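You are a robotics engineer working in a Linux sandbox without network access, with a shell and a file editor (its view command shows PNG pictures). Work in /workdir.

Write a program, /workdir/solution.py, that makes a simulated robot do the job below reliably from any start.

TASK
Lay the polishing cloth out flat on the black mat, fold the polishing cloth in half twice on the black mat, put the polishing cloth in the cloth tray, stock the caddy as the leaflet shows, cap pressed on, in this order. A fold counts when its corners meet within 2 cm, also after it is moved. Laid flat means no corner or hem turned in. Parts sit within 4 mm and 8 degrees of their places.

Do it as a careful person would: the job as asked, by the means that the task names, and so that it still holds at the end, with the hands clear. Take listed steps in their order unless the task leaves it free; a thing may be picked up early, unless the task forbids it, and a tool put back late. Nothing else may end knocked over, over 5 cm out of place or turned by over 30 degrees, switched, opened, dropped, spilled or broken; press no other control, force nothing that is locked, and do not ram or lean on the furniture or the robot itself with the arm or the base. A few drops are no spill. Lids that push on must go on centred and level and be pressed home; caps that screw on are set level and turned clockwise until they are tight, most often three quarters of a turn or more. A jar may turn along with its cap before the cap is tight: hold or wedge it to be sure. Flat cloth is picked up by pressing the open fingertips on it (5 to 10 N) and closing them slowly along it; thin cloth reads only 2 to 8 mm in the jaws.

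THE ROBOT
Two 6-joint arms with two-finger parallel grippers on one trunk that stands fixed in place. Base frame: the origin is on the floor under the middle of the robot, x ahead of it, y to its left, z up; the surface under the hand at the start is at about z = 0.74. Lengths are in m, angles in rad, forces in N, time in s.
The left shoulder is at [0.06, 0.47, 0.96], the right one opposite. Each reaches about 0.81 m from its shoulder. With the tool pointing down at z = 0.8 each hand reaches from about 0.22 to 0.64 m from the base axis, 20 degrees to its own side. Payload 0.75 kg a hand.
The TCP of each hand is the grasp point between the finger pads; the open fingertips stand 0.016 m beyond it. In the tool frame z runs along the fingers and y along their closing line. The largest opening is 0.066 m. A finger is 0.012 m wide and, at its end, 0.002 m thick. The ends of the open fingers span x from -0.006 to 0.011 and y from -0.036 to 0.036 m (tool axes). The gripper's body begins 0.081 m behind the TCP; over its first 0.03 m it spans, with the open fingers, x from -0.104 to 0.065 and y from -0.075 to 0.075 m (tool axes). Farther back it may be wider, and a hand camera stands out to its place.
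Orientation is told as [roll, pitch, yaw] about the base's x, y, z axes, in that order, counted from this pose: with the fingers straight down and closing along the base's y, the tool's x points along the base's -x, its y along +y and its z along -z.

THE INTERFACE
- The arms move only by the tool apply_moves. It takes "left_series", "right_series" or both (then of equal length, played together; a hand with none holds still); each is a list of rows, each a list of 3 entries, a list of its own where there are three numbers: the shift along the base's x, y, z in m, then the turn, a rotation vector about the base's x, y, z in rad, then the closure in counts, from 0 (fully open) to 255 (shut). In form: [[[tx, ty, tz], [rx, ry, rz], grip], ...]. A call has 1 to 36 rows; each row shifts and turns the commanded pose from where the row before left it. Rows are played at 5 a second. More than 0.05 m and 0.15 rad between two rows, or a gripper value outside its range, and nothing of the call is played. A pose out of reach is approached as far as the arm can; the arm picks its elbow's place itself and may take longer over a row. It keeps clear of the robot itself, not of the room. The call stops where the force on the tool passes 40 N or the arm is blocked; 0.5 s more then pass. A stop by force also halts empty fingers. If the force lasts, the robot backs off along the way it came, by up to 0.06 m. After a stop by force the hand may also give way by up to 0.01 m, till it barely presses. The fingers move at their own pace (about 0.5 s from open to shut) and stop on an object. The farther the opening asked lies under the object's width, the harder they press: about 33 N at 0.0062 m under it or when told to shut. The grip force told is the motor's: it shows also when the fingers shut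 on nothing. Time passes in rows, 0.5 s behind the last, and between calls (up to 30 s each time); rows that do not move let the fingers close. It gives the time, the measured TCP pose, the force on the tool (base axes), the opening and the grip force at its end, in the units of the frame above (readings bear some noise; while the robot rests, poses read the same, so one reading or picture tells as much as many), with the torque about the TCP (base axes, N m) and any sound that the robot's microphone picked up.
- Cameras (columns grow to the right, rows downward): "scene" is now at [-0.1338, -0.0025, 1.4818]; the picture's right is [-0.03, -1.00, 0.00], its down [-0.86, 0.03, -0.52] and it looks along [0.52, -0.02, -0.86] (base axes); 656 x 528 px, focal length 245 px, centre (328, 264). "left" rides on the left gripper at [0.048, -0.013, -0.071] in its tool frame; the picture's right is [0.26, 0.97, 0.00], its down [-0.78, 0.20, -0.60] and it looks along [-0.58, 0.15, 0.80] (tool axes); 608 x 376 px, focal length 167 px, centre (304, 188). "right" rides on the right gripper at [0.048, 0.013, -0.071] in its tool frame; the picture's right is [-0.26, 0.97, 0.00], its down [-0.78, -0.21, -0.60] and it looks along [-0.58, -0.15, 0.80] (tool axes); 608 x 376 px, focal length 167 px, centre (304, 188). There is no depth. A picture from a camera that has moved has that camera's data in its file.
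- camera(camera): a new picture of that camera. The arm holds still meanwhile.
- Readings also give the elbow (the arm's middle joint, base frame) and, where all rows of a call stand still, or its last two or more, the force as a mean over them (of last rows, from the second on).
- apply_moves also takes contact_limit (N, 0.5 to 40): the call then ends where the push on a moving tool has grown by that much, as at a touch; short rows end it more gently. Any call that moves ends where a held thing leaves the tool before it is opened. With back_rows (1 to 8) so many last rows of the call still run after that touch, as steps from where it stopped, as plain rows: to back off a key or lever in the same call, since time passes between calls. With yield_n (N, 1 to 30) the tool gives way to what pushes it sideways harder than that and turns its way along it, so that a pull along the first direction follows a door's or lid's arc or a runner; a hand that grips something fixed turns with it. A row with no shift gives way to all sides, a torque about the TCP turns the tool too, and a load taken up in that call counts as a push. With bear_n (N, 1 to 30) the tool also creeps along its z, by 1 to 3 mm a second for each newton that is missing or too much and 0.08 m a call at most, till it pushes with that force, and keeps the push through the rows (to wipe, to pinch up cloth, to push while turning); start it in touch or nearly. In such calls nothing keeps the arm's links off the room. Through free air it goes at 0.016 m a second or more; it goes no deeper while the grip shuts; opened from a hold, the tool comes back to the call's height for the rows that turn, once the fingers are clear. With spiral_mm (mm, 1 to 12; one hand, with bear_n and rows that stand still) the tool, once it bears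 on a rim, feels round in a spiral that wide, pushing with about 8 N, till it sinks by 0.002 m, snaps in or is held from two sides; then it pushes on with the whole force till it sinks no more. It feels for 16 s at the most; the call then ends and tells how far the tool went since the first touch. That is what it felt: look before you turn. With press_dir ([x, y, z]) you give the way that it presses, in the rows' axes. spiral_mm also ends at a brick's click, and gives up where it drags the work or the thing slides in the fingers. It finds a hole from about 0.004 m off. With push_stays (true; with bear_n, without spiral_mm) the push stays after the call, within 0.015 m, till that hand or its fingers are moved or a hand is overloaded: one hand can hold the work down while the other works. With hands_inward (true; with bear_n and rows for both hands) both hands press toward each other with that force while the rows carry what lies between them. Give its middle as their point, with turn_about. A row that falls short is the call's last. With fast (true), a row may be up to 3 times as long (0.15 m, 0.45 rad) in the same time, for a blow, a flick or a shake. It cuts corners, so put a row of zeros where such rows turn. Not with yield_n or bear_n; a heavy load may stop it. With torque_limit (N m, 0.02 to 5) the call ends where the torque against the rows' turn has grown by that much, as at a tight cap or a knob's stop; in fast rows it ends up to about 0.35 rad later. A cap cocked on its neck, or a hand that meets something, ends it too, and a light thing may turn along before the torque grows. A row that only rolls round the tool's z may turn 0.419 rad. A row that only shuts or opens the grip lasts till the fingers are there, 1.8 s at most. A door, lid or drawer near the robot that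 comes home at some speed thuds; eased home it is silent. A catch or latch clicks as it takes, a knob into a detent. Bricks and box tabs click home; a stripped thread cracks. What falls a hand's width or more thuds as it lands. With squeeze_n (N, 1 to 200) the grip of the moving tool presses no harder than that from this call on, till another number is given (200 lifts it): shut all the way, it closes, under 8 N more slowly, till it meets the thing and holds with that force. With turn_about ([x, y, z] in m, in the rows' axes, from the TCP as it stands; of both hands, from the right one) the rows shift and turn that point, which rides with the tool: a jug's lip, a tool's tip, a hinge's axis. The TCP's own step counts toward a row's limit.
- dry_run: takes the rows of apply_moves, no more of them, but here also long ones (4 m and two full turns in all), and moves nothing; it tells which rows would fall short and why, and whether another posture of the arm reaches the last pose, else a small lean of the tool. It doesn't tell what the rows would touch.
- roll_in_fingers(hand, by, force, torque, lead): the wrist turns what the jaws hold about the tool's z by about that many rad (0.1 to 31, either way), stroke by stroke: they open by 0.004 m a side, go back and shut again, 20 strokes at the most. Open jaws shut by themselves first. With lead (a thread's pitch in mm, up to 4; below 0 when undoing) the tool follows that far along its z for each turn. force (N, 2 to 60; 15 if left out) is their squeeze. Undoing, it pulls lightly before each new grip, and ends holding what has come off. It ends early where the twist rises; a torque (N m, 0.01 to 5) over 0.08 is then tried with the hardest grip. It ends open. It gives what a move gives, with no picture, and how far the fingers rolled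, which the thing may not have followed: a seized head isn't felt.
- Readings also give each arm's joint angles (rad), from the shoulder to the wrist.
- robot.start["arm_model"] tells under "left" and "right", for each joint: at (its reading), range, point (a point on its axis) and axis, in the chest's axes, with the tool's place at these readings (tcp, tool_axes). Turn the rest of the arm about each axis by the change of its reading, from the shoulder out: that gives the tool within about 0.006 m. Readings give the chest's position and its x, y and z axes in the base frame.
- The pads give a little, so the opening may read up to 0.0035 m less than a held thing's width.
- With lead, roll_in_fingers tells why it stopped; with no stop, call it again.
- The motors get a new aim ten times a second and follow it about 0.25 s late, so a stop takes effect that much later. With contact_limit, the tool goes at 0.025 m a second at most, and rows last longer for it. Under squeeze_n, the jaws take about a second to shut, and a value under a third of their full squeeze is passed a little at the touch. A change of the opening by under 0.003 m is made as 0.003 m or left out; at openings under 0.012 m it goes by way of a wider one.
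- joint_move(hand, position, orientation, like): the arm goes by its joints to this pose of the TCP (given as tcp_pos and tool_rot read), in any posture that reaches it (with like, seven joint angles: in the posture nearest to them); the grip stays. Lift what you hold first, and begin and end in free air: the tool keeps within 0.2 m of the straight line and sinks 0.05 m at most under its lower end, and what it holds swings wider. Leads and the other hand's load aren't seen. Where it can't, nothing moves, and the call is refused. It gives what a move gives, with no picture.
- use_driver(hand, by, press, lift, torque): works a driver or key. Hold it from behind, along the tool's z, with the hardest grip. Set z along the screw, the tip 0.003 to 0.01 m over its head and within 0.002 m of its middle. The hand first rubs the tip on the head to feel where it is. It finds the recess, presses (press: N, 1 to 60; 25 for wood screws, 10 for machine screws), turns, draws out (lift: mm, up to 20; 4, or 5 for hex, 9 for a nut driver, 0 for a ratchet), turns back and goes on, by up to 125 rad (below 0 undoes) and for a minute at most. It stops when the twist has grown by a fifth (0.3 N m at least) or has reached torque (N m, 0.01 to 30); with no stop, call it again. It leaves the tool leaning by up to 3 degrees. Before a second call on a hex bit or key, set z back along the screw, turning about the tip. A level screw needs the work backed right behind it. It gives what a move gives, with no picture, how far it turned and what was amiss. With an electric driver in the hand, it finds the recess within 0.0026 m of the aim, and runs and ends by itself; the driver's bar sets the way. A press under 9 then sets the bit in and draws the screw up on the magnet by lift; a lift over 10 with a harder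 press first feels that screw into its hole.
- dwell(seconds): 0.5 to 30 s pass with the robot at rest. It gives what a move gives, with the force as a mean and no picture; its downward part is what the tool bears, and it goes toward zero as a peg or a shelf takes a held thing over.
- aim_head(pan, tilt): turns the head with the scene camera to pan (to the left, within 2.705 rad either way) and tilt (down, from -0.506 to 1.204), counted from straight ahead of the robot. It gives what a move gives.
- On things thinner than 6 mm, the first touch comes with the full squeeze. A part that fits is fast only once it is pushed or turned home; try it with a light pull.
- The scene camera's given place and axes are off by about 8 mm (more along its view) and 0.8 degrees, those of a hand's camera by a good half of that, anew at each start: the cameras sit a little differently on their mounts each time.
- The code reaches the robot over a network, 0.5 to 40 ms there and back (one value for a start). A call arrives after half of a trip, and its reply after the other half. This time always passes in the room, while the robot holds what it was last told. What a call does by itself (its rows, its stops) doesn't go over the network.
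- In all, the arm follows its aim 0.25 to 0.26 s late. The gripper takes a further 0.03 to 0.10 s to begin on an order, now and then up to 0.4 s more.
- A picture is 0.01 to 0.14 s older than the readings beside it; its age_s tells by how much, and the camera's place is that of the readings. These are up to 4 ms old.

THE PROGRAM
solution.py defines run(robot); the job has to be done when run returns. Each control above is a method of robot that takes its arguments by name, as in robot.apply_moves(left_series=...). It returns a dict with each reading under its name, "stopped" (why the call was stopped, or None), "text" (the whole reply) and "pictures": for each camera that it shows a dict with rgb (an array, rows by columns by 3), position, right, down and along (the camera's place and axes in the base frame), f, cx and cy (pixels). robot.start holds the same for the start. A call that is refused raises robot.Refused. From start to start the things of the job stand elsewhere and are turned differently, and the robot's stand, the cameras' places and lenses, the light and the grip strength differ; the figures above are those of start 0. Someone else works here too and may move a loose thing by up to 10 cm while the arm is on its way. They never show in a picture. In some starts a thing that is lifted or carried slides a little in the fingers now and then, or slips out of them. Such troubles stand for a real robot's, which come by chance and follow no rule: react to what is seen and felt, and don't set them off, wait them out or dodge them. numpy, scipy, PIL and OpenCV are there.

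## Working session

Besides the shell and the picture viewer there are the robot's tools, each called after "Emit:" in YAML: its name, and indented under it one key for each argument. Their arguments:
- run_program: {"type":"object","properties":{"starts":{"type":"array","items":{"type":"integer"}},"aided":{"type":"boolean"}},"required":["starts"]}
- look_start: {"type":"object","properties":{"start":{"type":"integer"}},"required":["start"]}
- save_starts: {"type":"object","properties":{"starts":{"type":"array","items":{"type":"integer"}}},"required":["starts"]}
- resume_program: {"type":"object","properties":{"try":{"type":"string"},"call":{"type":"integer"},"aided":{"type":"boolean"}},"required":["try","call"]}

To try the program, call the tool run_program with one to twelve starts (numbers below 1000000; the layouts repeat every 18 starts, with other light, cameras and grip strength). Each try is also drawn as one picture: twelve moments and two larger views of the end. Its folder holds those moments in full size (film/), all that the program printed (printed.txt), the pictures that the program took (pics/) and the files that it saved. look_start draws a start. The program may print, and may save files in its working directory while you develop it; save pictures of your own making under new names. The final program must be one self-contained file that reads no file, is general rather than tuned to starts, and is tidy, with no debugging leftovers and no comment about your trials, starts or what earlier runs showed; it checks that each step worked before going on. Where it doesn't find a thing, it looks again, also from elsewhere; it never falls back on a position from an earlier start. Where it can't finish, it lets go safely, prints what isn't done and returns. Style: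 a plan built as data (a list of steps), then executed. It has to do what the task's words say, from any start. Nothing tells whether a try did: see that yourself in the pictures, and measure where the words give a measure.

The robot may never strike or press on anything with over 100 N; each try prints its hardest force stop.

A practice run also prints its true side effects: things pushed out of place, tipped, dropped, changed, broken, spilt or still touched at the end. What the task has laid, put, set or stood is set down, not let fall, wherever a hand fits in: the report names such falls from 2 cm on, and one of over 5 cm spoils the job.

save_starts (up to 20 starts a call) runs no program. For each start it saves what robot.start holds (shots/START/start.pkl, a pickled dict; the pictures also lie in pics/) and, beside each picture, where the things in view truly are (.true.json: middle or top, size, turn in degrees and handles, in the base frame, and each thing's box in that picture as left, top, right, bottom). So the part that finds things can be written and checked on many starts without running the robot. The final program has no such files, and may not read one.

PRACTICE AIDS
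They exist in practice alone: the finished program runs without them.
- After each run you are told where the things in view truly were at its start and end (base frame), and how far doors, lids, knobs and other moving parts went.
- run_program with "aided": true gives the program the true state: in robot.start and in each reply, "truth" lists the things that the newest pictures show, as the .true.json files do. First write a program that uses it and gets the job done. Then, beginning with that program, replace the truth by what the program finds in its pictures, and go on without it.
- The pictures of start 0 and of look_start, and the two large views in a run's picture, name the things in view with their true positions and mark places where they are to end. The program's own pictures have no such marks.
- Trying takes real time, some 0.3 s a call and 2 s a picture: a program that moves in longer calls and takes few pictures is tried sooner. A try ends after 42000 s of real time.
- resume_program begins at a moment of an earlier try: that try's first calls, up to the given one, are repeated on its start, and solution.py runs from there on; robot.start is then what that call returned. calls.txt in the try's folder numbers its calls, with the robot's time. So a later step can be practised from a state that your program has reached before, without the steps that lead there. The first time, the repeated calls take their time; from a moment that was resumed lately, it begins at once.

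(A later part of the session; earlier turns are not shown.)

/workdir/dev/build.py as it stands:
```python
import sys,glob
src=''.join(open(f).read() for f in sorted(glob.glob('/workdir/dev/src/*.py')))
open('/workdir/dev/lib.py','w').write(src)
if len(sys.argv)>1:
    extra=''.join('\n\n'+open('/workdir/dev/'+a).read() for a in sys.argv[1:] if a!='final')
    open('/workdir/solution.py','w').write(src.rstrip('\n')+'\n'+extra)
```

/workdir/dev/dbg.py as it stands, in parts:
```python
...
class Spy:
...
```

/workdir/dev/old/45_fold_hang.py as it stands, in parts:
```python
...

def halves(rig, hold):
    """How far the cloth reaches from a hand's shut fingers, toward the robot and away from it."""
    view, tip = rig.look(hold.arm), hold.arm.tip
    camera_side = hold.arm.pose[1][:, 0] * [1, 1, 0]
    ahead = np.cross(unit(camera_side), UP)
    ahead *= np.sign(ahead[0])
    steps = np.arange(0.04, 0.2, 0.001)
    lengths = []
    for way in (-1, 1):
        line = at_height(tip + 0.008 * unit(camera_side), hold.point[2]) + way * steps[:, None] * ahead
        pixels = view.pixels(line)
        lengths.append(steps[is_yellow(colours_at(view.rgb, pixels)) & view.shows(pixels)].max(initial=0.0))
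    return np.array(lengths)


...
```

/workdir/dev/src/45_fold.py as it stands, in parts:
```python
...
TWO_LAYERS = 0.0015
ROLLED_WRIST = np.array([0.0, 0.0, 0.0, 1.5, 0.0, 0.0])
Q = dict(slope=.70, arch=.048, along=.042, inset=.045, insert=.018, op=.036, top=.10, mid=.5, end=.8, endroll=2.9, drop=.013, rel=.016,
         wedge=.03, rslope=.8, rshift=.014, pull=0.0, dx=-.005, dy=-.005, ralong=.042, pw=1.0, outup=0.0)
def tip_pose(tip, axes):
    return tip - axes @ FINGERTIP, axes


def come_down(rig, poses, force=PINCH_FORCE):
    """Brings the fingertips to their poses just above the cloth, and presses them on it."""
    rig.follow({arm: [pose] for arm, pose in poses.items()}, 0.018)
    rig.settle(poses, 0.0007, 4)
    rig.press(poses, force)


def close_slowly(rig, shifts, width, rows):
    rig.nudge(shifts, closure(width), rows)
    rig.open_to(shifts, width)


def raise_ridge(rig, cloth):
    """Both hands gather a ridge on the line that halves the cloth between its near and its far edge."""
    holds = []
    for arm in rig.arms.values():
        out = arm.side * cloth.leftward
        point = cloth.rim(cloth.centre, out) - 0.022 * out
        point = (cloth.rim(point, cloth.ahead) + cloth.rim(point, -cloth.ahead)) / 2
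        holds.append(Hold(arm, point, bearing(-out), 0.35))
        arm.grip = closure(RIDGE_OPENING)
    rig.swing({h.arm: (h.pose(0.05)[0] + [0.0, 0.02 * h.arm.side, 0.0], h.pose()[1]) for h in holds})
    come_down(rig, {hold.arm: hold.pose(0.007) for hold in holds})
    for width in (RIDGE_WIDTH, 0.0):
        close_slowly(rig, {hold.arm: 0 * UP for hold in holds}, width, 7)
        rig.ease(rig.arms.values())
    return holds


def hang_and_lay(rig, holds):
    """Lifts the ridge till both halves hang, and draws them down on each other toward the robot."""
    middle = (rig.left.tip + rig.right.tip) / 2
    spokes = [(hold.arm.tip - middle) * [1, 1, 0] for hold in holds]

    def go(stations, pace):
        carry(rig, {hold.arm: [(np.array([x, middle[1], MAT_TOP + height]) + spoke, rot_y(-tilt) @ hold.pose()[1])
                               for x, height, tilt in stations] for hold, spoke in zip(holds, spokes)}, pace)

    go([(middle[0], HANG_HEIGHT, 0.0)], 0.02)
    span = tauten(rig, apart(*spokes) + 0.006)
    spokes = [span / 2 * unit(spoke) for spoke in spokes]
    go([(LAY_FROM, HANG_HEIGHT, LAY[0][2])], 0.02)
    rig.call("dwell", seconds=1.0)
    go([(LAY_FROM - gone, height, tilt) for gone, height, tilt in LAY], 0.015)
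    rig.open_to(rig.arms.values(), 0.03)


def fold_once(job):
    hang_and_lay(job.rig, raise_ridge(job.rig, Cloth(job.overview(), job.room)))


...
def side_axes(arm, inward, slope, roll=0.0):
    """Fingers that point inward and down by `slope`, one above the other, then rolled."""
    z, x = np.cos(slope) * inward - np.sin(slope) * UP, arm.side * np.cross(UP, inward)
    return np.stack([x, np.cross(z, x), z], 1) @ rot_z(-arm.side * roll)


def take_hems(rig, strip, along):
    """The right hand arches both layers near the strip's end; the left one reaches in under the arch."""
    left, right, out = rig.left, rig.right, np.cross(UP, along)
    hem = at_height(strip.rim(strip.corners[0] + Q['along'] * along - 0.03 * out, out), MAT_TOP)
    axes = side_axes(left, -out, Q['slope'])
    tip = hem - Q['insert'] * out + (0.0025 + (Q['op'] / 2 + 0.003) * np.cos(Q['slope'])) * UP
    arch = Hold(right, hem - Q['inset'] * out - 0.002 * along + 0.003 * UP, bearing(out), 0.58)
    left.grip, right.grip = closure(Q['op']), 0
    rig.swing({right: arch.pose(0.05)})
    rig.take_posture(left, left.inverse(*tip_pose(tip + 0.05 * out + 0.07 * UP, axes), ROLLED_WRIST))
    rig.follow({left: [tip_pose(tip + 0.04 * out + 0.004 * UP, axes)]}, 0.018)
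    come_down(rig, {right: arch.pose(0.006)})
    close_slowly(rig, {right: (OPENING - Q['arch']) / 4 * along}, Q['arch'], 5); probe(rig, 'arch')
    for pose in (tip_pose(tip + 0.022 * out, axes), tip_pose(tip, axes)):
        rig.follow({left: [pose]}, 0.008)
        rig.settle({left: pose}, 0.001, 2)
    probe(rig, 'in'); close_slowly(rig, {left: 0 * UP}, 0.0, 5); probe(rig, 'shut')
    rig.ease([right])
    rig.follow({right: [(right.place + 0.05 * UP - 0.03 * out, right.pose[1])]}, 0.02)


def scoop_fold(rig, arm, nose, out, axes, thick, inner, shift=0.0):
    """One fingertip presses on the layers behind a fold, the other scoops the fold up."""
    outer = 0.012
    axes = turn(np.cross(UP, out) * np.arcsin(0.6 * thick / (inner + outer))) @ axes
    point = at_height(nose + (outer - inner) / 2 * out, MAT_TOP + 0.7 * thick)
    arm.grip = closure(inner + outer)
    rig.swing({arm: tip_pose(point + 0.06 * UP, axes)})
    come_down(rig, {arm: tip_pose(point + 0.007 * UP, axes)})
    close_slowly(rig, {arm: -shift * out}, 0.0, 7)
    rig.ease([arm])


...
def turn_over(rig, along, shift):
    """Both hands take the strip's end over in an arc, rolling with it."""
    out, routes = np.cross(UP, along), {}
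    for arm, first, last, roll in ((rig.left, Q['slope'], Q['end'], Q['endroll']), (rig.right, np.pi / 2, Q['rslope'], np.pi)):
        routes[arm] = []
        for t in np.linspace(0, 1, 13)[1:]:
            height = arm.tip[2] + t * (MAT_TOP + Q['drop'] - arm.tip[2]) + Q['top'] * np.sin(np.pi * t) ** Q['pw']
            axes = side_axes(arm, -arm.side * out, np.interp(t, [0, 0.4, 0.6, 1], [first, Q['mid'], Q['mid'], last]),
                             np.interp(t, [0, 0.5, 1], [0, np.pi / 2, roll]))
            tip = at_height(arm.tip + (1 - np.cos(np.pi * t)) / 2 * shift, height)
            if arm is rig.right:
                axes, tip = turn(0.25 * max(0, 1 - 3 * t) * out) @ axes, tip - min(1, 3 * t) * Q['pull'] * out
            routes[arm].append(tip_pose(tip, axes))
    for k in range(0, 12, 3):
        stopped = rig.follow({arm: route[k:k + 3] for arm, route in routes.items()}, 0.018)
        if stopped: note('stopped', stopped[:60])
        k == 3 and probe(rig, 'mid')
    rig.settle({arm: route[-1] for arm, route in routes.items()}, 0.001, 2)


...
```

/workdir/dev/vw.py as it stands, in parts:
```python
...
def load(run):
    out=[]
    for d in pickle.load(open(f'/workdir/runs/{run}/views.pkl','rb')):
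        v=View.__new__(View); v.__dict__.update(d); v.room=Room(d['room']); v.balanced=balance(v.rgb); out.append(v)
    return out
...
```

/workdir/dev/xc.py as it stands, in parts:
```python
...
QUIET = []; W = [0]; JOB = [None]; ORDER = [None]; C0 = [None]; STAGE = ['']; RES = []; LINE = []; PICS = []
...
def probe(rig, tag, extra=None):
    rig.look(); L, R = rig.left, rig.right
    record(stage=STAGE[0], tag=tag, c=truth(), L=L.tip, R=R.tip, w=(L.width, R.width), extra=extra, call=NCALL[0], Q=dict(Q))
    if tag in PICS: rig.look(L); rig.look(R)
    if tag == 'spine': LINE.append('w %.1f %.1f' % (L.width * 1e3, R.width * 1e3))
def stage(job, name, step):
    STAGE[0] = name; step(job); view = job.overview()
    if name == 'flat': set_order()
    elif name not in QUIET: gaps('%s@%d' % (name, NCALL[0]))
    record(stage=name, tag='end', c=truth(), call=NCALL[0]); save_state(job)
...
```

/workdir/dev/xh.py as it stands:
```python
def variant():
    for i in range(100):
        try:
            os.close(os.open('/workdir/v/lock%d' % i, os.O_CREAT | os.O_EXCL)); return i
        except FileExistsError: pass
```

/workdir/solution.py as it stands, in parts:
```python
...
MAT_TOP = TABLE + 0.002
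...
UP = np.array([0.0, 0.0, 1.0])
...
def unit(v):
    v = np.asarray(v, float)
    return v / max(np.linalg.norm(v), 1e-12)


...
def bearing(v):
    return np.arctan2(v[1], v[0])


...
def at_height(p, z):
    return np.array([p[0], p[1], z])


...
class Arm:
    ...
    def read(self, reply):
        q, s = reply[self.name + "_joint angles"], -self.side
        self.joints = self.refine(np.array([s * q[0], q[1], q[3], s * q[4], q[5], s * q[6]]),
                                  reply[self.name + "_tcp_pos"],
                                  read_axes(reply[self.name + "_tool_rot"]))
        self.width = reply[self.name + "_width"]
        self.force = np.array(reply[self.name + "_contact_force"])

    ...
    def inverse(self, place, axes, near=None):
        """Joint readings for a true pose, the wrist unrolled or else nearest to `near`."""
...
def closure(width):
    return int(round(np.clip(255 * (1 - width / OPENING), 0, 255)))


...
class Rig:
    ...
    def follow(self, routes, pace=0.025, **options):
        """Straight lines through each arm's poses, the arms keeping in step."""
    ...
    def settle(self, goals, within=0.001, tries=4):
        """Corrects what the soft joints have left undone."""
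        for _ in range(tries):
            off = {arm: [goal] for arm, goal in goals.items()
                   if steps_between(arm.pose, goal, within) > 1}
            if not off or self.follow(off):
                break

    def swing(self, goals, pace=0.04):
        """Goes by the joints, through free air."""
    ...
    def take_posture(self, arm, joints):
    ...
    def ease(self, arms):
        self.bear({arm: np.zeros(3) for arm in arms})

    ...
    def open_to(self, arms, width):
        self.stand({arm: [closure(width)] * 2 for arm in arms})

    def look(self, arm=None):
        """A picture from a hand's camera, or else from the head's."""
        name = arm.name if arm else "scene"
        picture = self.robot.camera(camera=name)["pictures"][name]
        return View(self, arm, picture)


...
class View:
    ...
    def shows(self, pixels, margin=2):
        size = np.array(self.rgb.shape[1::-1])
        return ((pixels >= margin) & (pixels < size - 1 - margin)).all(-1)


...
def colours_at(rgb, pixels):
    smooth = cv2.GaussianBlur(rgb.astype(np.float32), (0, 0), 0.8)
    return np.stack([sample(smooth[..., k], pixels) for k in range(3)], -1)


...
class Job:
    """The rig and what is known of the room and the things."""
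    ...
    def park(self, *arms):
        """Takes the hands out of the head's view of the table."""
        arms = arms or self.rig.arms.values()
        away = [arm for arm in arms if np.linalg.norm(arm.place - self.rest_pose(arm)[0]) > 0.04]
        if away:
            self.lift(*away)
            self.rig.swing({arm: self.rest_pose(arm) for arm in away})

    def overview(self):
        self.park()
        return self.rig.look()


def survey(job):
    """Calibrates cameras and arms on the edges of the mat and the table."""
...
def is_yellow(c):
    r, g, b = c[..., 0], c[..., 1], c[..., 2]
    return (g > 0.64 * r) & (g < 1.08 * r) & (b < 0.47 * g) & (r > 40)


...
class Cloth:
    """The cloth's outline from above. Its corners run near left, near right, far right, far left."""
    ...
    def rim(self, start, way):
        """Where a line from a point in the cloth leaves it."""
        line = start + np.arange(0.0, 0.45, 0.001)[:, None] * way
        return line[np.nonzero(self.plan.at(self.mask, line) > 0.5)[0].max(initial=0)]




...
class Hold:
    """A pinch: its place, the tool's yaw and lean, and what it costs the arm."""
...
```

View /workdir/v/a.png

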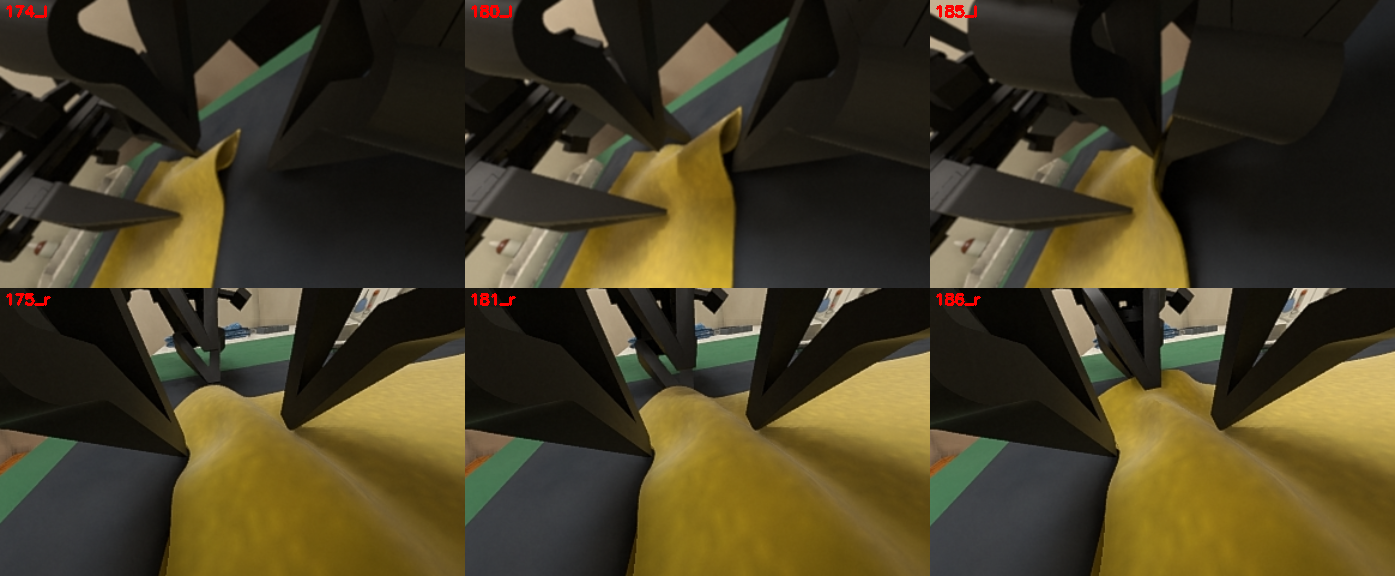

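```bash
cd /workdir; python3 - <<'E'
s=open('/workdir/dev/src/45_fold.py').read()
s=s.replace("""cloth.rim(point, -cloth.ahead)) / 2
""","""cloth.rim(point, -cloth.ahead)) / 2 + 0.003 * cloth.ahead
""")
s=s.replace("""def hang_and_lay(rig, holds):""",'''def halves(rig, hold):
    """How far the cloth reaches from a hand's shut fingers, toward the robot and away from it."""
    view, tip = rig.look(hold.arm), hold.arm.tip
    camera_side = unit(hold.arm.pose[1][:, 0] * [1, 1, 0])
    ahead = hold.arm.side * np.cross(camera_side, UP)
    steps = np.arange(0.04, 0.2, 0.001)
    lengths = []
    for way in (-1, 1):
        pixels = view.pixels(at_height(tip + 0.008 * camera_side, hold.point[2]) + way * steps[:, None] * ahead)
        lengths.append(steps[is_yellow(colours_at(view.rgb, pixels)) & view.shows(pixels)].max(initial=0.0))
    return np.array(lengths)


def hang_and_lay(rig, holds):''')
s=s.replace("""    hang_and_lay(job.rig, raise_ridge(job.rig, Cloth(job.overview(), job.room)))
""","""    holds = raise_ridge(job.rig, Cloth(job.overview(), job.room))
    probe(job.rig, 'ridge', np.array([halves(job.rig, hold) for hold in holds]))
    hang_and_lay(job.rig, holds)
""")
a=s.index("def take_hems"); b=s.index("def scoop_fold")
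s=s[:a]+'''def take_hems(rig, strip, along):
    """The right hand arches both layers near the strip's end; the left one reaches in under the arch."""
    left, right, out = rig.left, rig.right, np.cross(UP, along)
    hem = strip.rim(strip.corners[0] + Q['along'] * along - 0.03 * out, out)
    end = at_height(strip.rim(hem - Q['inset'] * out, -along), MAT_TOP)
    arch = Hold(right, end + Q['along'] * along + 0.003 * UP, bearing(out), 0.58)
    shift = Q['ashift'] * along
    axes = side_axes(left, -out, Q['slope'])
    tip = (arch.point + shift + (Q['inset'] - Q['insert']) * out
           + (Q['h'] - 0.003 + (Q['op'] / 2 + 0.003) * np.cos(Q['slope'])) * UP)
    left.grip, right.grip = closure(Q['op']), closure(Q['aop'])
    rig.swing({right: arch.pose(0.05)})
    if left.joints[4] > 0:
        rig.take_posture(left, left.inverse(*tip_pose(tip + 0.05 * out + 0.07 * UP, axes), ROLLED_WRIST))
    rig.follow({left: [tip_pose(tip + 0.04 * out + 0.004 * UP, axes)]}, 0.018)
    come_down(rig, {right: arch.pose(0.006)}); probe(rig, 'down')
    close_slowly(rig, {right: shift}, Q['arch'], 5); probe(rig, 'arch')
    for pose in (tip_pose(tip + 0.022 * out, axes), tip_pose(tip, axes)):
        rig.follow({left: [pose]}, 0.008)
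        rig.settle({left: pose}, 0.001, 2)
    probe(rig, 'in'); close_slowly(rig, {left: 0 * UP}, 0.0, 5); probe(rig, 'shut')
    if left.width < TWO_LAYERS or Q.get('undo'):
        rig.open_to([left], Q['op'])
        rig.follow({left: [tip_pose(tip + 0.04 * out + 0.004 * UP, axes)]}, 0.01)
        close_slowly(rig, {right: -shift}, Q['aop'], 5)
    rig.ease([right])
    rig.follow({right: [(right.place + 0.05 * UP - 0.03 * out, right.pose[1])]}, 0.02)


'''+s[b:]
s=s.replace("Q = dict(","Q = dict(aop=.056, ashift=0.0, h=.0025, ").replace("arch=.048, along=.042","arch=.038, along=.045")
s=s.replace("""    out, routes = np.cross(UP, along), {}
""","""    out, routes = np.cross(UP, along), {}
    last = at_height(rig.left.tip + shift, MAT_TOP + Q['drop'])
    for Q['endroll'] in np.arange(np.pi, 2.0, -0.05):
        joints = rig.left.inverse(*tip_pose(last, side_axes(rig.left, -out, Q['end'], Q['endroll'])), ROLLED_WRIST)
        if joints is not None and -2.92 < joints[5] < 0:
            break
""")
open('/workdir/dev/src/45_fold.py','w').write(s)
E
cat > dev/x45.py <<'E'
VARS = [dict(), dict(aop=.066, arch=.046, along=.050), dict(ashift=.007, along=.042), dict(aop=.05, arch=.034, along=.04, inset=.038), dict(inset=.034, arch=.04), dict(ashift=-.006, along=.048)]
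def main(robot):
    V = variant(); Q0 = dict(Q); PICS.append('arch'); QUIET.append('turn')
    try:
        job = JOB[0] = Job(Spy(robot)); survey(job); rig = job.rig
        for name, step in (('flat', lay_flat), ('f1', fold_once), ('turn', turn_strip)): stage(job, name, step)
        STAGE[0] = 'f2'
        for k in range(4):
            n = (V + k * (1 if V < 6 else -1)) % 6; Q.update(Q0); Q.update(VARS[n]); Q['undo'] = True; Q['n'] = n
            job.park(rig.right)
            strip = Cloth(rig.look(), job.room, MAT_TOP + 0.004); along = unit(at_height(strip.corners[3] - strip.corners[0], 0.0))
            probe(rig, 'before', strip.corners); take_hems(rig, strip, along)
            LINE.append('%d:%.1f' % (n, RES[-1]['w'][0] * 1e3))
    finally: print(' | '.join(LINE))
E
rm -f v/lock*; python3 dev/build.py dbg.py xh.py xc.py x45.py; grep -n "def colours_at" -A4 solution.py
```

```text
475:def colours_at(rgb, pixels):
476-    smooth = cv2.GaussianBlur(rgb.astype(np.float32), (0, 0), 0.8)
477-    return np.stack([sample(smooth[..., k], pixels) for k in range(3)], -1)
478-
479-
```

Emit:
run_program:
  starts: [295,296,297,298,299,300,301,302,303,304,307,309]
  aided: true

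```text
start 295: the program ran to its end; ended at 360 s after 264 calls; force stops 0; side effects: none; picture: runs/097_start295/film.png
truly, at the start (base frame, m): polishing cloth middle [0.383, 0.274, 0.742], its own corners [[0.263, 0.46, 0.741], [0.201, 0.164, 0.74], [0.495, 0.096, 0.744], [0.547, 0.388, 0.775]], 100% lying open; black mat top [0.455, -0.05, 0.742], turned -90.0 degrees; cloth tray top [0.373, -0.416, 0.744], turned -93.0 degrees; cleaning caddy middle [0.571, 0.316, 0.756], turned 100.0 degrees; dropper bottle middle [0.59, -0.338, 0.78], turned 133.0 degrees; dust blower middle [0.572, -0.589, 0.797], turned -32.0 degrees; swab tube middle [0.599, -0.509, 0.78], turned -102.0 degrees; dropper cap middle [0.652, -0.345, 0.75], turned -81.0 degrees; cloth tray middle [0.373, -0.416, 0.752], turned -93.0 degrees
truly, at the end (base frame, m): polishing cloth middle [0.432, -0.03, 0.744], its own corners [[0.28, 0.035, 0.743], [0.573, 0.05, 0.743], [0.575, 0.049, 0.746], [0.279, 0.032, 0.744]], 50% lying open; black mat top [0.455, -0.05, 0.742], turned -90.0 degrees; cloth tray top [0.373, -0.416, 0.744], turned -93.0 degrees; cleaning caddy middle [0.571, 0.316, 0.756], turned 100.0 degrees; dropper bottle middle [0.59, -0.338, 0.78], turned 133.0 degrees; dust blower middle [0.572, -0.589, 0.797], turned -32.0 degrees; swab tube middle [0.599, -0.509, 0.78], turned -102.0 degrees; dropper cap middle [0.652, -0.345, 0.75], turned -81.0 degrees; cloth tray middle [0.373, -0.416, 0.752], turned -93.0 degrees
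f1@109 4,3 | 1:2.0 | 2:2.0 | 3:2.7 | 4:2.0

start 296: the program ran to its end; ended at 346 s after 269 calls; force stops 0; side effects: none; picture: runs/097_start296/film.png
truly, at the start (base frame, m): polishing cloth middle [0.363, 0.347, 0.741], its own corners [[0.224, 0.52, 0.741], [0.193, 0.219, 0.736], [0.493, 0.181, 0.742], [0.525, 0.482, 0.741]], 100% lying open; black mat top [0.455, -0.05, 0.742], turned -90.0 degrees; cloth tray top [0.375, -0.396, 0.744], turned -87.0 degrees; cleaning caddy middle [0.609, 0.339, 0.756], turned 52.0 degrees; dropper bottle middle [0.566, -0.418, 0.78], turned 56.0 degrees; dust blower middle [0.505, -0.565, 0.797], turned -72.0 degrees; swab tube middle [0.727, -0.376, 0.78], turned 8.0 degrees; dropper cap middle [0.556, -0.346, 0.75], turned 36.0 degrees; cloth tray middle [0.375, -0.396, 0.752], turned -87.0 degrees
truly, at the end (base frame, m): polishing cloth middle [0.421, -0.024, 0.744], its own corners [[0.268, 0.042, 0.743], [0.563, 0.052, 0.743], [0.563, 0.056, 0.745], [0.27, 0.037, 0.745]], 51% lying open; black mat top [0.455, -0.05, 0.742], turned -90.0 degrees; cloth tray top [0.375, -0.396, 0.744], turned -87.0 degrees; cleaning caddy middle [0.609, 0.339, 0.756], turned 52.0 degrees; dropper bottle middle [0.566, -0.418, 0.78], turned 56.0 degrees; dust blower middle [0.505, -0.565, 0.797], turned -72.0 degrees; swab tube middle [0.727, -0.376, 0.78], turned 8.0 degrees; cloth tray middle [0.375, -0.396, 0.752], turned -87.0 degrees
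f1@120 4,3 | 0:2.0 | 1:1.8 | 2:1.1 | 3:2.4

start 297: the program ran to its end; ended at 344 s after 256 calls; force stops 0; side effects: none; picture: runs/097_start297/film.png
truly, at the start (base frame, m): polishing cloth middle [0.35, 0.335, 0.74], its own corners [[0.223, 0.517, 0.741], [0.19, 0.22, 0.706], [0.468, 0.161, 0.743], [0.521, 0.458, 0.741]], 100% lying open; black mat top [0.455, -0.05, 0.742], turned -90.0 degrees; cloth tray top [0.394, -0.402, 0.744], turned -95.0 degrees; cleaning caddy middle [0.578, 0.24, 0.756], turned -138.0 degrees; dropper bottle middle [0.579, -0.333, 0.78], turned -178.0 degrees; dust blower middle [0.579, -0.467, 0.797], turned 62.0 degrees; swab tube middle [0.652, -0.556, 0.78], turned -134.0 degrees; dropper cap middle [0.582, -0.547, 0.75], turned -125.0 degrees; cloth tray middle [0.394, -0.402, 0.752], turned -95.0 degrees
truly, at the end (base frame, m): polishing cloth middle [0.421, -0.022, 0.744], its own corners [[0.27, 0.04, 0.743], [0.562, 0.06, 0.743], [0.563, 0.059, 0.746], [0.268, 0.035, 0.744]], 51% lying open; black mat top [0.455, -0.05, 0.742], turned -90.0 degrees; cloth tray top [0.394, -0.402, 0.744], turned -95.0 degrees; cleaning caddy middle [0.578, 0.24, 0.756], turned -138.0 degrees; dust blower middle [0.579, -0.467, 0.797], turned 62.0 degrees; swab tube middle [0.652, -0.556, 0.78], turned -134.0 degrees; dropper cap middle [0.582, -0.547, 0.75], turned -125.0 degrees; cloth tray middle [0.394, -0.402, 0.752], turned -95.0 degrees
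f1@114 6,4 | 1:2.2 | 0:1.6 | 5:2.2 | 4:1.6

start 298: the program ran to its end; ended at 326 s after 257 calls; force stops 0; side effects: none; picture: runs/097_start298/film.png
truly, at the start (base frame, m): polishing cloth middle [0.418, 0.292, 0.743], its own corners [[0.298, 0.476, 0.741], [0.238, 0.181, 0.741], [0.534, 0.117, 0.744], [0.588, 0.389, 0.744]], 100% lying open; black mat top [0.455, -0.05, 0.742], turned -90.0 degrees; cloth tray top [0.408, -0.408, 0.744], turned -95.0 degrees; cleaning caddy middle [0.598, 0.298, 0.756], turned 126.0 degrees; dropper bottle middle [0.617, -0.411, 0.78], turned 164.0 degrees; dust blower middle [0.481, -0.591, 0.797], turned -20.0 degrees; swab tube middle [0.666, -0.576, 0.78], turned 98.0 degrees; dropper cap middle [0.685, -0.323, 0.75], turned 83.0 degrees; cloth tray middle [0.408, -0.408, 0.752], turned -95.0 degrees
truly, at the end (base frame, m): polishing cloth middle [0.425, -0.025, 0.745], its own corners [[0.271, 0.039, 0.743], [0.567, 0.05, 0.743], [0.571, 0.051, 0.746], [0.274, 0.039, 0.744]], 52% lying open; black mat top [0.455, -0.05, 0.742], turned -90.0 degrees; cloth tray top [0.408, -0.408, 0.744], turned -95.0 degrees; cleaning caddy middle [0.598, 0.298, 0.756], turned 126.0 degrees; dropper bottle middle [0.617, -0.411, 0.78], turned 164.0 degrees; dust blower middle [0.481, -0.591, 0.797], turned -20.0 degrees; swab tube middle [0.666, -0.576, 0.78], turned 98.0 degrees; dropper cap middle [0.685, -0.323, 0.75], turned 83.0 degrees; cloth tray middle [0.408, -0.408, 0.752], turned -95.0 degrees
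f1@108 5,4 | 5:2.4 | 4:2.2 | 3:2.4 | 2:1.8

start 299: the program ran to its end; ended at 335 s after 257 calls; force stops 0; side effects: none; picture: runs/097_start299/film.png
truly, at the start (base frame, m): polishing cloth middle [0.35, 0.292, 0.74], its own corners [[0.216, 0.469, 0.741], [0.188, 0.169, 0.713], [0.475, 0.123, 0.742], [0.516, 0.422, 0.741]], 100% lying open; black mat top [0.455, -0.1, 0.742], turned -90.0 degrees; cloth tray top [0.373, -0.461, 0.744], turned -88.0 degrees; cleaning caddy middle [0.615, 0.242, 0.756], turned -178.0 degrees; dropper bottle middle [0.527, -0.577, 0.78], turned 100.0 degrees; dust blower middle [0.695, -0.478, 0.797], turned -38.0 degrees; swab tube middle [0.597, -0.456, 0.78], turned -54.0 degrees; dropper cap middle [0.632, -0.402, 0.75], turned -170.0 degrees; cloth tray middle [0.373, -0.461, 0.752], turned -88.0 degrees
truly, at the end (base frame, m): polishing cloth middle [0.442, -0.045, 0.744], its own corners [[0.29, 0.024, 0.743], [0.586, 0.03, 0.743], [0.588, 0.03, 0.746], [0.294, 0.023, 0.745]], 51% lying open; black mat top [0.455, -0.1, 0.742], turned -90.0 degrees; cloth tray top [0.373, -0.461, 0.744], turned -88.0 degrees; cleaning caddy middle [0.615, 0.242, 0.756], turned -178.0 degrees; dropper bottle middle [0.527, -0.577, 0.78], turned 100.0 degrees; dust blower middle [0.695, -0.478, 0.797], turned -38.0 degrees; swab tube middle [0.597, -0.456, 0.78], turned -54.0 degrees; cloth tray middle [0.373, -0.461, 0.752], turned -88.0 degrees
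f1@111 5,4 | 3:1.3 | 2:2.3 | 1:2.0 | 0:2.0

start 300: the program ran to its end; ended at 378 s after 289 calls; force stops 0; side effects: none; picture: runs/097_start300/film.png
truly, at the start (base frame, m): polishing cloth middle [0.349, 0.283, 0.74], its own corners [[0.189, 0.424, 0.716], [0.208, 0.123, 0.741], [0.51, 0.147, 0.742], [0.481, 0.448, 0.741]], 100% lying open; black mat top [0.455, -0.1, 0.742], turned -90.0 degrees; cloth tray top [0.368, -0.452, 0.744], turned -88.0 degrees; cleaning caddy middle [0.593, 0.322, 0.756], turned -171.0 degrees; dropper bottle middle [0.646, -0.459, 0.78], turned 123.0 degrees; dust blower middle [0.528, -0.578, 0.797], turned 176.0 degrees; swab tube middle [0.45, -0.627, 0.78], turned -31.0 degrees; dropper cap middle [0.686, -0.524, 0.75], turned -96.0 degrees; cloth tray middle [0.368, -0.452, 0.752], turned -88.0 degrees
truly, at the end (base frame, m): polishing cloth middle [0.433, -0.042, 0.744], its own corners [[0.283, 0.025, 0.743], [0.574, 0.037, 0.743], [0.577, 0.036, 0.746], [0.284, 0.023, 0.745]], 50% lying open; black mat top [0.455, -0.1, 0.742], turned -90.0 degrees; cloth tray top [0.368, -0.452, 0.744], turned -88.0 degrees; cleaning caddy middle [0.593, 0.322, 0.756], turned -171.0 degrees; dropper bottle middle [0.646, -0.459, 0.78], turned 123.0 degrees; dust blower middle [0.528, -0.578, 0.797], turned 176.0 degrees; swab tube middle [0.45, -0.627, 0.78], turned -31.0 degrees; dropper cap middle [0.686, -0.524, 0.75], turned -96.0 degrees; cloth tray middle [0.368, -0.452, 0.752], turned -88.0 degrees
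f1@142 4,4 | 0:2.3 | 5:2.3 | 4:2.3 | 3:2.0

start 301: the program ran to its end; ended at 353 s after 260 calls; force stops 0; side effects: none; picture: runs/097_start301/film.png
truly, at the start (base frame, m): polishing cloth middle [0.355, 0.367, 0.74], its own corners [[0.24, 0.557, 0.741], [0.191, 0.264, 0.702], [0.462, 0.185, 0.742], [0.533, 0.479, 0.741]], 100% lying open; black mat top [0.455, -0.05, 0.742], turned -90.0 degrees; cloth tray top [0.408, -0.308, 0.745], turned 87.0 degrees; cleaning caddy middle [0.537, 0.284, 0.756], turned -101.0 degrees; dropper bottle middle [0.512, -0.464, 0.78], turned 158.0 degrees; dust blower middle [0.656, -0.552, 0.797], turned 6.0 degrees; swab tube middle [0.441, -0.505, 0.78], turned -87.0 degrees; dropper cap middle [0.684, -0.435, 0.75], turned 91.0 degrees; cloth tray middle [0.408, -0.308, 0.753], turned 87.0 degrees
truly, at the end (base frame, m): polishing cloth middle [0.446, -0.035, 0.744], its own corners [[0.295, 0.038, 0.743], [0.592, 0.034, 0.743], [0.594, 0.038, 0.746], [0.3, 0.037, 0.745]], 51% lying open; black mat top [0.455, -0.05, 0.742], turned -90.0 degrees; cloth tray top [0.408, -0.308, 0.745], turned 87.0 degrees; cleaning caddy middle [0.537, 0.284, 0.756], turned -101.0 degrees; dropper bottle middle [0.512, -0.464, 0.78], turned 158.0 degrees; dust blower middle [0.656, -0.552, 0.797], turned 6.0 degrees; swab tube middle [0.441, -0.505, 0.78], turned -87.0 degrees; dropper cap middle [0.684, -0.435, 0.75], turned 91.0 degrees; cloth tray middle [0.408, -0.308, 0.753], turned 87.0 degrees
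f1@116 4,4 | 2:2.1 | 1:1.8 | 0:2.1 | 5:2.1

start 302: the program ran to its end; ended at 339 s after 259 calls; force stops 0; side effects: none; picture: runs/097_start302/film.png
truly, at the start (base frame, m): polishing cloth middle [0.339, 0.299, 0.74], its own corners [[0.195, 0.463, 0.726], [0.191, 0.161, 0.712], [0.479, 0.142, 0.745], [0.492, 0.444, 0.741]], 100% lying open; black mat top [0.455, -0.05, 0.742], turned -90.0 degrees; cloth tray top [0.373, -0.397, 0.744], turned -94.0 degrees; cleaning caddy middle [0.558, 0.228, 0.757], turned 66.0 degrees; dropper bottle middle [0.442, -0.601, 0.78], turned -68.0 degrees; dust blower middle [0.59, -0.461, 0.797], turned 141.0 degrees; swab tube middle [0.623, -0.374, 0.78], turned 97.0 degrees; dropper cap middle [0.529, -0.528, 0.75], turned -117.0 degrees; cloth tray middle [0.373, -0.397, 0.752], turned -94.0 degrees
truly, at the end (base frame, m): polishing cloth middle [0.425, -0.031, 0.744], its own corners [[0.267, 0.026, 0.743], [0.562, 0.054, 0.743], [0.565, 0.055, 0.746], [0.272, 0.024, 0.745]], 52% lying open; black mat top [0.455, -0.05, 0.742], turned -90.0 degrees; cloth tray top [0.373, -0.397, 0.744], turned -94.0 degrees; cleaning caddy middle [0.558, 0.228, 0.757], turned 66.0 degrees; dropper bottle middle [0.442, -0.601, 0.78], turned -68.0 degrees; dust blower middle [0.59, -0.461, 0.797], turned 141.0 degrees; swab tube middle [0.623, -0.374, 0.78], turned 97.0 degrees; dropper cap middle [0.529, -0.528, 0.75], turned -117.0 degrees; cloth tray middle [0.373, -0.397, 0.752], turned -94.0 degrees
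f1@117 6,4 | 5:2.0 | 0:2.0 | 1:1.7 | 2:1.7

start 303: the program ran to its end; ended at 342 s after 263 calls; force stops 0; side effects: none; picture: runs/097_start303/film.png
truly, at the start (base frame, m): polishing cloth middle [0.346, 0.282, 0.74], its own corners [[0.213, 0.46, 0.741], [0.192, 0.161, 0.704], [0.47, 0.111, 0.744], [0.513, 0.411, 0.741]], 100% lying open; black mat top [0.455, -0.05, 0.742], turned -90.0 degrees; cloth tray top [0.393, -0.436, 0.744], turned -88.0 degrees; cleaning caddy middle [0.597, 0.25, 0.756], turned 102.0 degrees; dropper bottle middle [0.652, -0.333, 0.78], turned -154.0 degrees; dust blower middle [0.711, -0.5, 0.797], turned -66.0 degrees; swab tube middle [0.629, -0.405, 0.78], turned 26.0 degrees; dropper cap middle [0.553, -0.335, 0.75], turned 77.0 degrees; cloth tray middle [0.393, -0.436, 0.752], turned -88.0 degrees
truly, at the end (base frame, m): polishing cloth middle [0.43, -0.026, 0.745], its own corners [[0.281, 0.04, 0.743], [0.57, 0.053, 0.743], [0.572, 0.056, 0.745], [0.28, 0.035, 0.744]], 52% lying open; black mat top [0.455, -0.05, 0.742], turned -90.0 degrees; cloth tray top [0.393, -0.436, 0.744], turned -88.0 degrees; cleaning caddy middle [0.597, 0.25, 0.756], turned 102.0 degrees; dropper bottle middle [0.652, -0.333, 0.78], turned -154.0 degrees; dust blower middle [0.711, -0.5, 0.797], turned -66.0 degrees; swab tube middle [0.629, -0.405, 0.78], turned 26.0 degrees; dropper cap middle [0.553, -0.335, 0.75], turned 77.0 degrees; cloth tray middle [0.393, -0.436, 0.752], turned -88.0 degrees
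f1@117 6,3 | 4:2.0 | 5:2.6 | 0:2.2 | 1:1.8

start 304: the program ran to its end; ended at 358 s after 267 calls; force stops 0; side effects: none; picture: runs/097_start304/film.png
truly, at the start (base frame, m): polishing cloth middle [0.349, 0.298, 0.741], its own corners [[0.213, 0.473, 0.741], [0.188, 0.173, 0.714], [0.477, 0.131, 0.744], [0.514, 0.428, 0.741]], 100% lying open; black mat top [0.455, -0.05, 0.742], turned -90.0 degrees; cloth tray top [0.378, -0.414, 0.744], turned -90.0 degrees; cleaning caddy middle [0.566, 0.367, 0.756], turned -122.0 degrees; dropper bottle middle [0.564, -0.343, 0.78], turned -120.0 degrees; dust blower middle [0.555, -0.435, 0.797], turned -102.0 degrees; swab tube middle [0.662, -0.397, 0.78], turned -64.0 degrees; dropper cap middle [0.672, -0.5, 0.75], turned 95.0 degrees; cloth tray middle [0.378, -0.414, 0.752], turned -90.0 degrees
truly, at the end (base frame, m): polishing cloth middle [0.44, -0.031, 0.744], its own corners [[0.284, 0.023, 0.743], [0.574, 0.059, 0.743], [0.579, 0.057, 0.745], [0.288, 0.023, 0.745]], 51% lying open; black mat top [0.455, -0.05, 0.742], turned -90.0 degrees; cloth tray top [0.378, -0.414, 0.744], turned -90.0 degrees; cleaning caddy middle [0.566, 0.367, 0.756], turned -122.0 degrees; dropper bottle middle [0.564, -0.343, 0.78], turned -120.0 degrees; dust blower middle [0.555, -0.435, 0.797], turned -102.0 degrees; swab tube middle [0.662, -0.397, 0.78], turned -64.0 degrees; cloth tray middle [0.378, -0.414, 0.752], turned -90.0 degrees
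f1@118 6,5 | 4:2.2 | 3:1.9 | 2:1.9 | 1:1.9

start 307: the program ran to its end; ended at 345 s after 257 calls; force stops 0; side effects: none; picture: runs/097_start307/film.png
truly, at the start (base frame, m): polishing cloth middle [0.363, 0.262, 0.742], its own corners [[0.219, 0.43, 0.741], [0.197, 0.129, 0.738], [0.5, 0.102, 0.744], [0.522, 0.401, 0.741]], 100% lying open; black mat top [0.455, -0.05, 0.742], turned -90.0 degrees; cloth tray top [0.397, -0.404, 0.744], turned -90.0 degrees; cleaning caddy middle [0.551, 0.267, 0.756], turned -114.0 degrees; dropper bottle middle [0.555, -0.472, 0.78], turned 18.0 degrees; dust blower middle [0.697, -0.512, 0.797], turned 58.0 degrees; swab tube middle [0.541, -0.601, 0.78], turned 134.0 degrees; dropper cap middle [0.569, -0.357, 0.75], turned -67.0 degrees; cloth tray middle [0.397, -0.404, 0.752], turned -90.0 degrees
truly, at the end (base frame, m): polishing cloth middle [0.426, -0.024, 0.744], its own corners [[0.272, 0.039, 0.743], [0.568, 0.056, 0.743], [0.567, 0.059, 0.746], [0.274, 0.037, 0.745]], 51% lying open; black mat top [0.455, -0.05, 0.742], turned -90.0 degrees; cloth tray top [0.397, -0.404, 0.744], turned -90.0 degrees; cleaning caddy middle [0.551, 0.267, 0.756], turned -114.0 degrees; dropper bottle middle [0.555, -0.472, 0.78], turned 18.0 degrees; dust blower middle [0.697, -0.512, 0.797], turned 58.0 degrees; swab tube middle [0.541, -0.601, 0.78], turned 134.0 degrees; dropper cap middle [0.569, -0.357, 0.75], turned -67.0 degrees; cloth tray middle [0.397, -0.404, 0.752], turned -90.0 degrees
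f1@112 7,4 | 3:1.5 | 4:2.2 | 5:2.2 | 0:2.4

start 309: the program ran to its end; ended at 331 s after 255 calls; force stops 0; side effects: none; picture: runs/097_start309/film.png
truly, at the start (base frame, m): polishing cloth middle [0.396, 0.272, 0.743], its own corners [[0.224, 0.409, 0.741], [0.261, 0.109, 0.743], [0.56, 0.15, 0.751], [0.527, 0.436, 0.741]], 100% lying open; black mat top [0.455, -0.05, 0.742], turned -90.0 degrees; cloth tray top [0.388, -0.415, 0.744], turned -90.0 degrees; cleaning caddy middle [0.555, 0.283, 0.756], turned -100.0 degrees; dropper bottle middle [0.709, -0.347, 0.78], turned -117.0 degrees; dust blower middle [0.411, -0.589, 0.797], turned 131.0 degrees; swab tube middle [0.656, -0.523, 0.78], turned -160.0 degrees; dropper cap middle [0.55, -0.29, 0.75], turned 29.0 degrees; cloth tray middle [0.388, -0.415, 0.752], turned -90.0 degrees
truly, at the end (base frame, m): polishing cloth middle [0.433, -0.03, 0.744], its own corners [[0.281, 0.034, 0.743], [0.573, 0.049, 0.743], [0.573, 0.055, 0.745], [0.28, 0.027, 0.745]], 52% lying open; black mat top [0.455, -0.05, 0.742], turned -90.0 degrees; cloth tray top [0.388, -0.415, 0.744], turned -90.0 degrees; cleaning caddy middle [0.555, 0.283, 0.756], turned -100.0 degrees; dropper bottle middle [0.709, -0.347, 0.78], turned -117.0 degrees; dust blower middle [0.411, -0.589, 0.797], turned 131.0 degrees; swab tube middle [0.656, -0.523, 0.78], turned -160.0 degrees; cloth tray middle [0.388, -0.415, 0.752], turned -90.0 degrees
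f1@110 4,5 | 2:2.3 | 3:2.6 | 4:2.3 | 5:2.6
```

```bash
cd /workdir; cat > dev/r2.py <<'E'
import sys,glob,pickle,numpy as np
mm=lambda v:(np.asarray(v)*1e3).round().astype(int).tolist()
rows=[]
for f in sorted(glob.glob(f'/workdir/runs/{sys.argv[1]}_*/res.pkl')):
    R=pickle.load(open(f,'rb')); s=f.split('/')[-2][-3:]; g={}; k=0
    for r in R:
        g[r['tag']]=r
        if r['tag']=='ridge': print(s,'halves',mm(r['extra']).__repr__(),end=' ')
        if r['tag']=='shut':
            b,d,a,h=g['before'],g['down'],g['arch'],r
            rows.append((r['Q']['n'],s,k,'w %.1f'%(h['w'][0]*1e3),'down',mm(d['c'][0]-b['c'][0])[:2],'arch lo',mm(a['c'][0]-d['c'][0])[:2],'top',mm(a['c'][3]-d['c'][3])[:2],'gather',mm([(a['c']-d['c'])[0,0]-(a['c']-d['c'])[1,0],(a['c']-d['c'])[3,0]-(a['c']-d['c'])[2,0]]),'z',mm(h['c'][[0,3],2]-.743),'ins',mm(a['c'][[0,3],1]-h['L'][1]))); k+=1
print()
for r in sorted(rows): print(*r)
E
python3 dev/r2.py 097
```

```text
295 halves [[138, 130], [133, 135]] 296 halves [[136, 131], [135, 117]] 297 halves [[138, 120], [135, 133]] 298 halves [[128, 134], [136, 134]] 299 halves [[138, 130], [135, 135]] 300 halves [[138, 128], [134, 129]] 301 halves [[131, 127], [127, 133]] 302 halves [[137, 131], [111, 136]] 303 halves [[137, 130], [134, 135]] 304 halves [[138, 127], [135, 137]] 307 halves [[137, 130], [135, 134]] 309 halves [[138, 129], [134, 132]] 
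0 296 0 w 2.0 down [-3, -3] arch lo [4, -3] top [2, -3] gather [17, 14] z [5, 12] ins [14, 10]
0 297 1 w 1.6 down [-3, 0] arch lo [5, -2] top [-3, -9] gather [15, 7] z [1, 8] ins [14, 3]
0 299 3 w 2.0 down [2, 2] arch lo [6, -1] top [5, -1] gather [14, 13] z [1, 11] ins [15, 15]
0 300 0 w 2.3 down [0, 2] arch lo [7, 2] top [5, -1] gather [10, 7] z [10, 17] ins [20, 17]
0 301 2 w 2.1 down [-1, 0] arch lo [7, 1] top [7, 0] gather [14, 14] z [0, 6] ins [19, 16]
0 302 1 w 2.0 down [-6, -3] arch lo [7, -1] top [4, -2] gather [18, 15] z [0, 6] ins [14, 12]
0 303 2 w 2.2 down [-1, -3] arch lo [5, -2] top [6, -1] gather [13, 14] z [0, 1] ins [16, 10]
0 307 3 w 2.4 down [-2, -2] arch lo [7, 2] top [6, 0] gather [13, 13] z [0, 2] ins [13, 11]
1 295 0 w 2.0 down [0, 1] arch lo [8, -3] top [7, -3] gather [19, 18] z [2, 2] ins [16, 14]
1 296 1 w 1.8 down [-3, -2] arch lo [6, -2] top [5, -2] gather [17, 15] z [0, 2] ins [18, 16]
1 297 0 w 2.2 down [-1, -1] arch lo [4, -1] top [2, -2] gather [17, 16] z [7, 7] ins [16, 13]
1 299 2 w 2.0 down [0, 0] arch lo [3, -3] top [0, -4] gather [8, 6] z [5, 19] ins [13, 11]
1 301 1 w 1.8 down [-2, -1] arch lo [7, -2] top [4, -4] gather [13, 11] z [0, 3] ins [16, 12]
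1 302 2 w 1.7 down [-2, -4] arch lo [7, 0] top [6, -1] gather [17, 17] z [0, 5] ins [13, 11]
1 303 3 w 1.8 down [-1, 1] arch lo [9, 0] top [9, 0] gather [19, 19] z [0, 12] ins [20, 14]
1 304 3 w 1.9 down [-4, -4] arch lo [9, 0] top [9, 1] gather [22, 22] z [0, 2] ins [7, 7]
2 295 1 w 2.0 down [-3, -2] arch lo [3, -3] top [3, -3] gather [11, 11] z [3, 5] ins [16, 14]
2 296 2 w 1.1 down [-2, -2] arch lo [3, -3] top [1, -4] gather [13, 11] z [0, 5] ins [10, 6]
2 298 3 w 1.8 down [2, 1] arch lo [12, 4] top [12, 3] gather [16, 16] z [1, 14] ins [19, 18]
2 299 1 w 2.3 down [-1, -2] arch lo [5, -2] top [0, -4] gather [10, 5] z [2, 14] ins [17, 14]
2 301 0 w 2.1 down [-1, -2] arch lo [6, -4] top [2, -6] gather [17, 13] z [1, 7] ins [16, 12]
2 302 3 w 1.7 down [-4, -4] arch lo [5, -3] top [3, -3] gather [15, 13] z [0, 2] ins [8, 6]
2 304 2 w 1.9 down [-2, -4] arch lo [8, -1] top [7, -2] gather [16, 16] z [0, 6] ins [8, 7]
2 309 0 w 2.3 down [-3, -2] arch lo [1, -4] top [0, -4] gather [10, 9] z [2, 6] ins [14, 10]
3 295 2 w 2.7 down [-3, -3] arch lo [7, -1] top [5, -3] gather [14, 12] z [3, 14] ins [13, 8]
3 296 3 w 2.4 down [-2, 0] arch lo [6, 0] top [4, -2] gather [12, 9] z [5, 17] ins [17, 12]
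3 298 2 w 2.4 down [-5, -4] arch lo [4, -1] top [1, -4] gather [13, 10] z [5, 18] ins [13, 9]
3 299 0 w 1.3 down [2, 2] arch lo [5, 0] top [3, -1] gather [5, 3] z [0, 23] ins [21, 18]
3 300 3 w 2.0 down [-3, -1] arch lo [5, -1] top [3, -1] gather [13, 11] z [10, 9] ins [15, 11]
3 304 1 w 1.9 down [-4, -4] arch lo [7, -2] top [3, -4] gather [16, 11] z [0, 9] ins [10, 6]
3 307 0 w 1.5 down [-2, -2] arch lo [3, 0] top [-3, -5] gather [11, 6] z [0, 17] ins [13, 8]
3 309 1 w 2.6 down [-4, -4] arch lo [4, 0] top [3, -2] gather [12, 12] z [6, 9] ins [16, 10]
4 295 3 w 2.0 down [-5, -5] arch lo [7, 1] top [4, -1] gather [18, 15] z [0, 5] ins [10, 5]
4 297 3 w 1.6 down [-6, -5] arch lo [7, -2] top [5, -3] gather [14, 14] z [7, 6] ins [11, 5]
4 298 1 w 2.2 down [-1, 1] arch lo [7, 1] top [5, 0] gather [16, 13] z [6, 18] ins [17, 15]
4 300 2 w 2.3 down [-3, -4] arch lo [7, 0] top [5, -1] gather [16, 13] z [4, 13] ins [16, 12]
4 303 0 w 2.0 down [-2, 0] arch lo [4, 0] top [2, -2] gather [16, 13] z [6, 10] ins [21, 15]
4 304 0 w 2.2 down [-3, 0] arch lo [10, 2] top [5, -2] gather [23, 18] z [7, 16] ins [15, 11]
4 307 1 w 2.2 down [-2, -2] arch lo [2, -1] top [-2, -5] gather [12, 7] z [4, 9] ins [16, 11]
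4 309 2 w 2.3 down [-4, -3] arch lo [6, 1] top [4, -1] gather [8, 7] z [10, 8] ins [14, 6]
5 297 2 w 2.2 down [-4, -3] arch lo [4, -1] top [4, 0] gather [15, 15] z [1, 7] ins [16, 12]
5 298 0 w 2.4 down [0, 0] arch lo [6, -1] top [2, -3] gather [17, 13] z [2, 15] ins [14, 13]
5 300 1 w 2.3 down [0, -2] arch lo [6, -1] top [6, -1] gather [13, 13] z [8, 16] ins [14, 12]
5 301 3 w 2.1 down [0, -3] arch lo [5, 0] top [4, 0] gather [12, 11] z [0, 6] ins [15, 13]
5 302 0 w 2.0 down [-1, -1] arch lo [5, -1] top [3, -2] gather [17, 16] z [1, 8] ins [16, 14]
5 303 1 w 2.6 down [-1, -2] arch lo [7, -1] top [4, -3] gather [19, 17] z [16, 12] ins [17, 11]
5 307 2 w 2.2 down [-1, 1] arch lo [5, 2] top [2, 1] gather [20, 16] z [2, 14] ins [18, 16]
5 309 3 w 2.6 down [-3, -3] arch lo [6, 0] top [6, -1] gather [16, 17] z [4, 8] ins [14, 8]
```

```bash
cd /workdir; cat > dev/ha.py <<'E'
# ha.py RUN side cols x0 x1 y0 y1 scale skip step: crops of hand pictures after the survey
import sys,glob,cv2,numpy as np,os
run,side=sys.argv[1:3]; cols,x0,x1,y0,y1=map(int,sys.argv[3:8]); sc=float(sys.argv[8]); skip,step=map(int,sys.argv[9:11]); ims=[]
for r in sorted(glob.glob(f'/workdir/runs/{run}')):
    for k,f in enumerate(sorted(glob.glob(r+f'/pics/*{side}.png'),key=lambda f:int(os.path.basename(f).split('_')[0]))[skip::step]):
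        im=cv2.resize(np.ascontiguousarray(cv2.imread(f)[::-1,::-1][y0:y1,x0:x1]),None,fx=sc,fy=sc,interpolation=cv2.INTER_CUBIC)
        cv2.putText(im,'%s.%d'%(r[-3:],k),(4,14),0,0.45,(0,0,255),2); ims.append(im)
while len(ims)%cols: ims.append(ims[0]*0)
cv2.imwrite('/workdir/v/a.png',np.vstack([np.hstack(ims[i:i+cols]) for i in range(0,len(ims),cols)]));print(len(ims))
E
python3 dev/ha.py '097_*' left 12 270 345 175 280 2.1 10 1
```

```text
48
```

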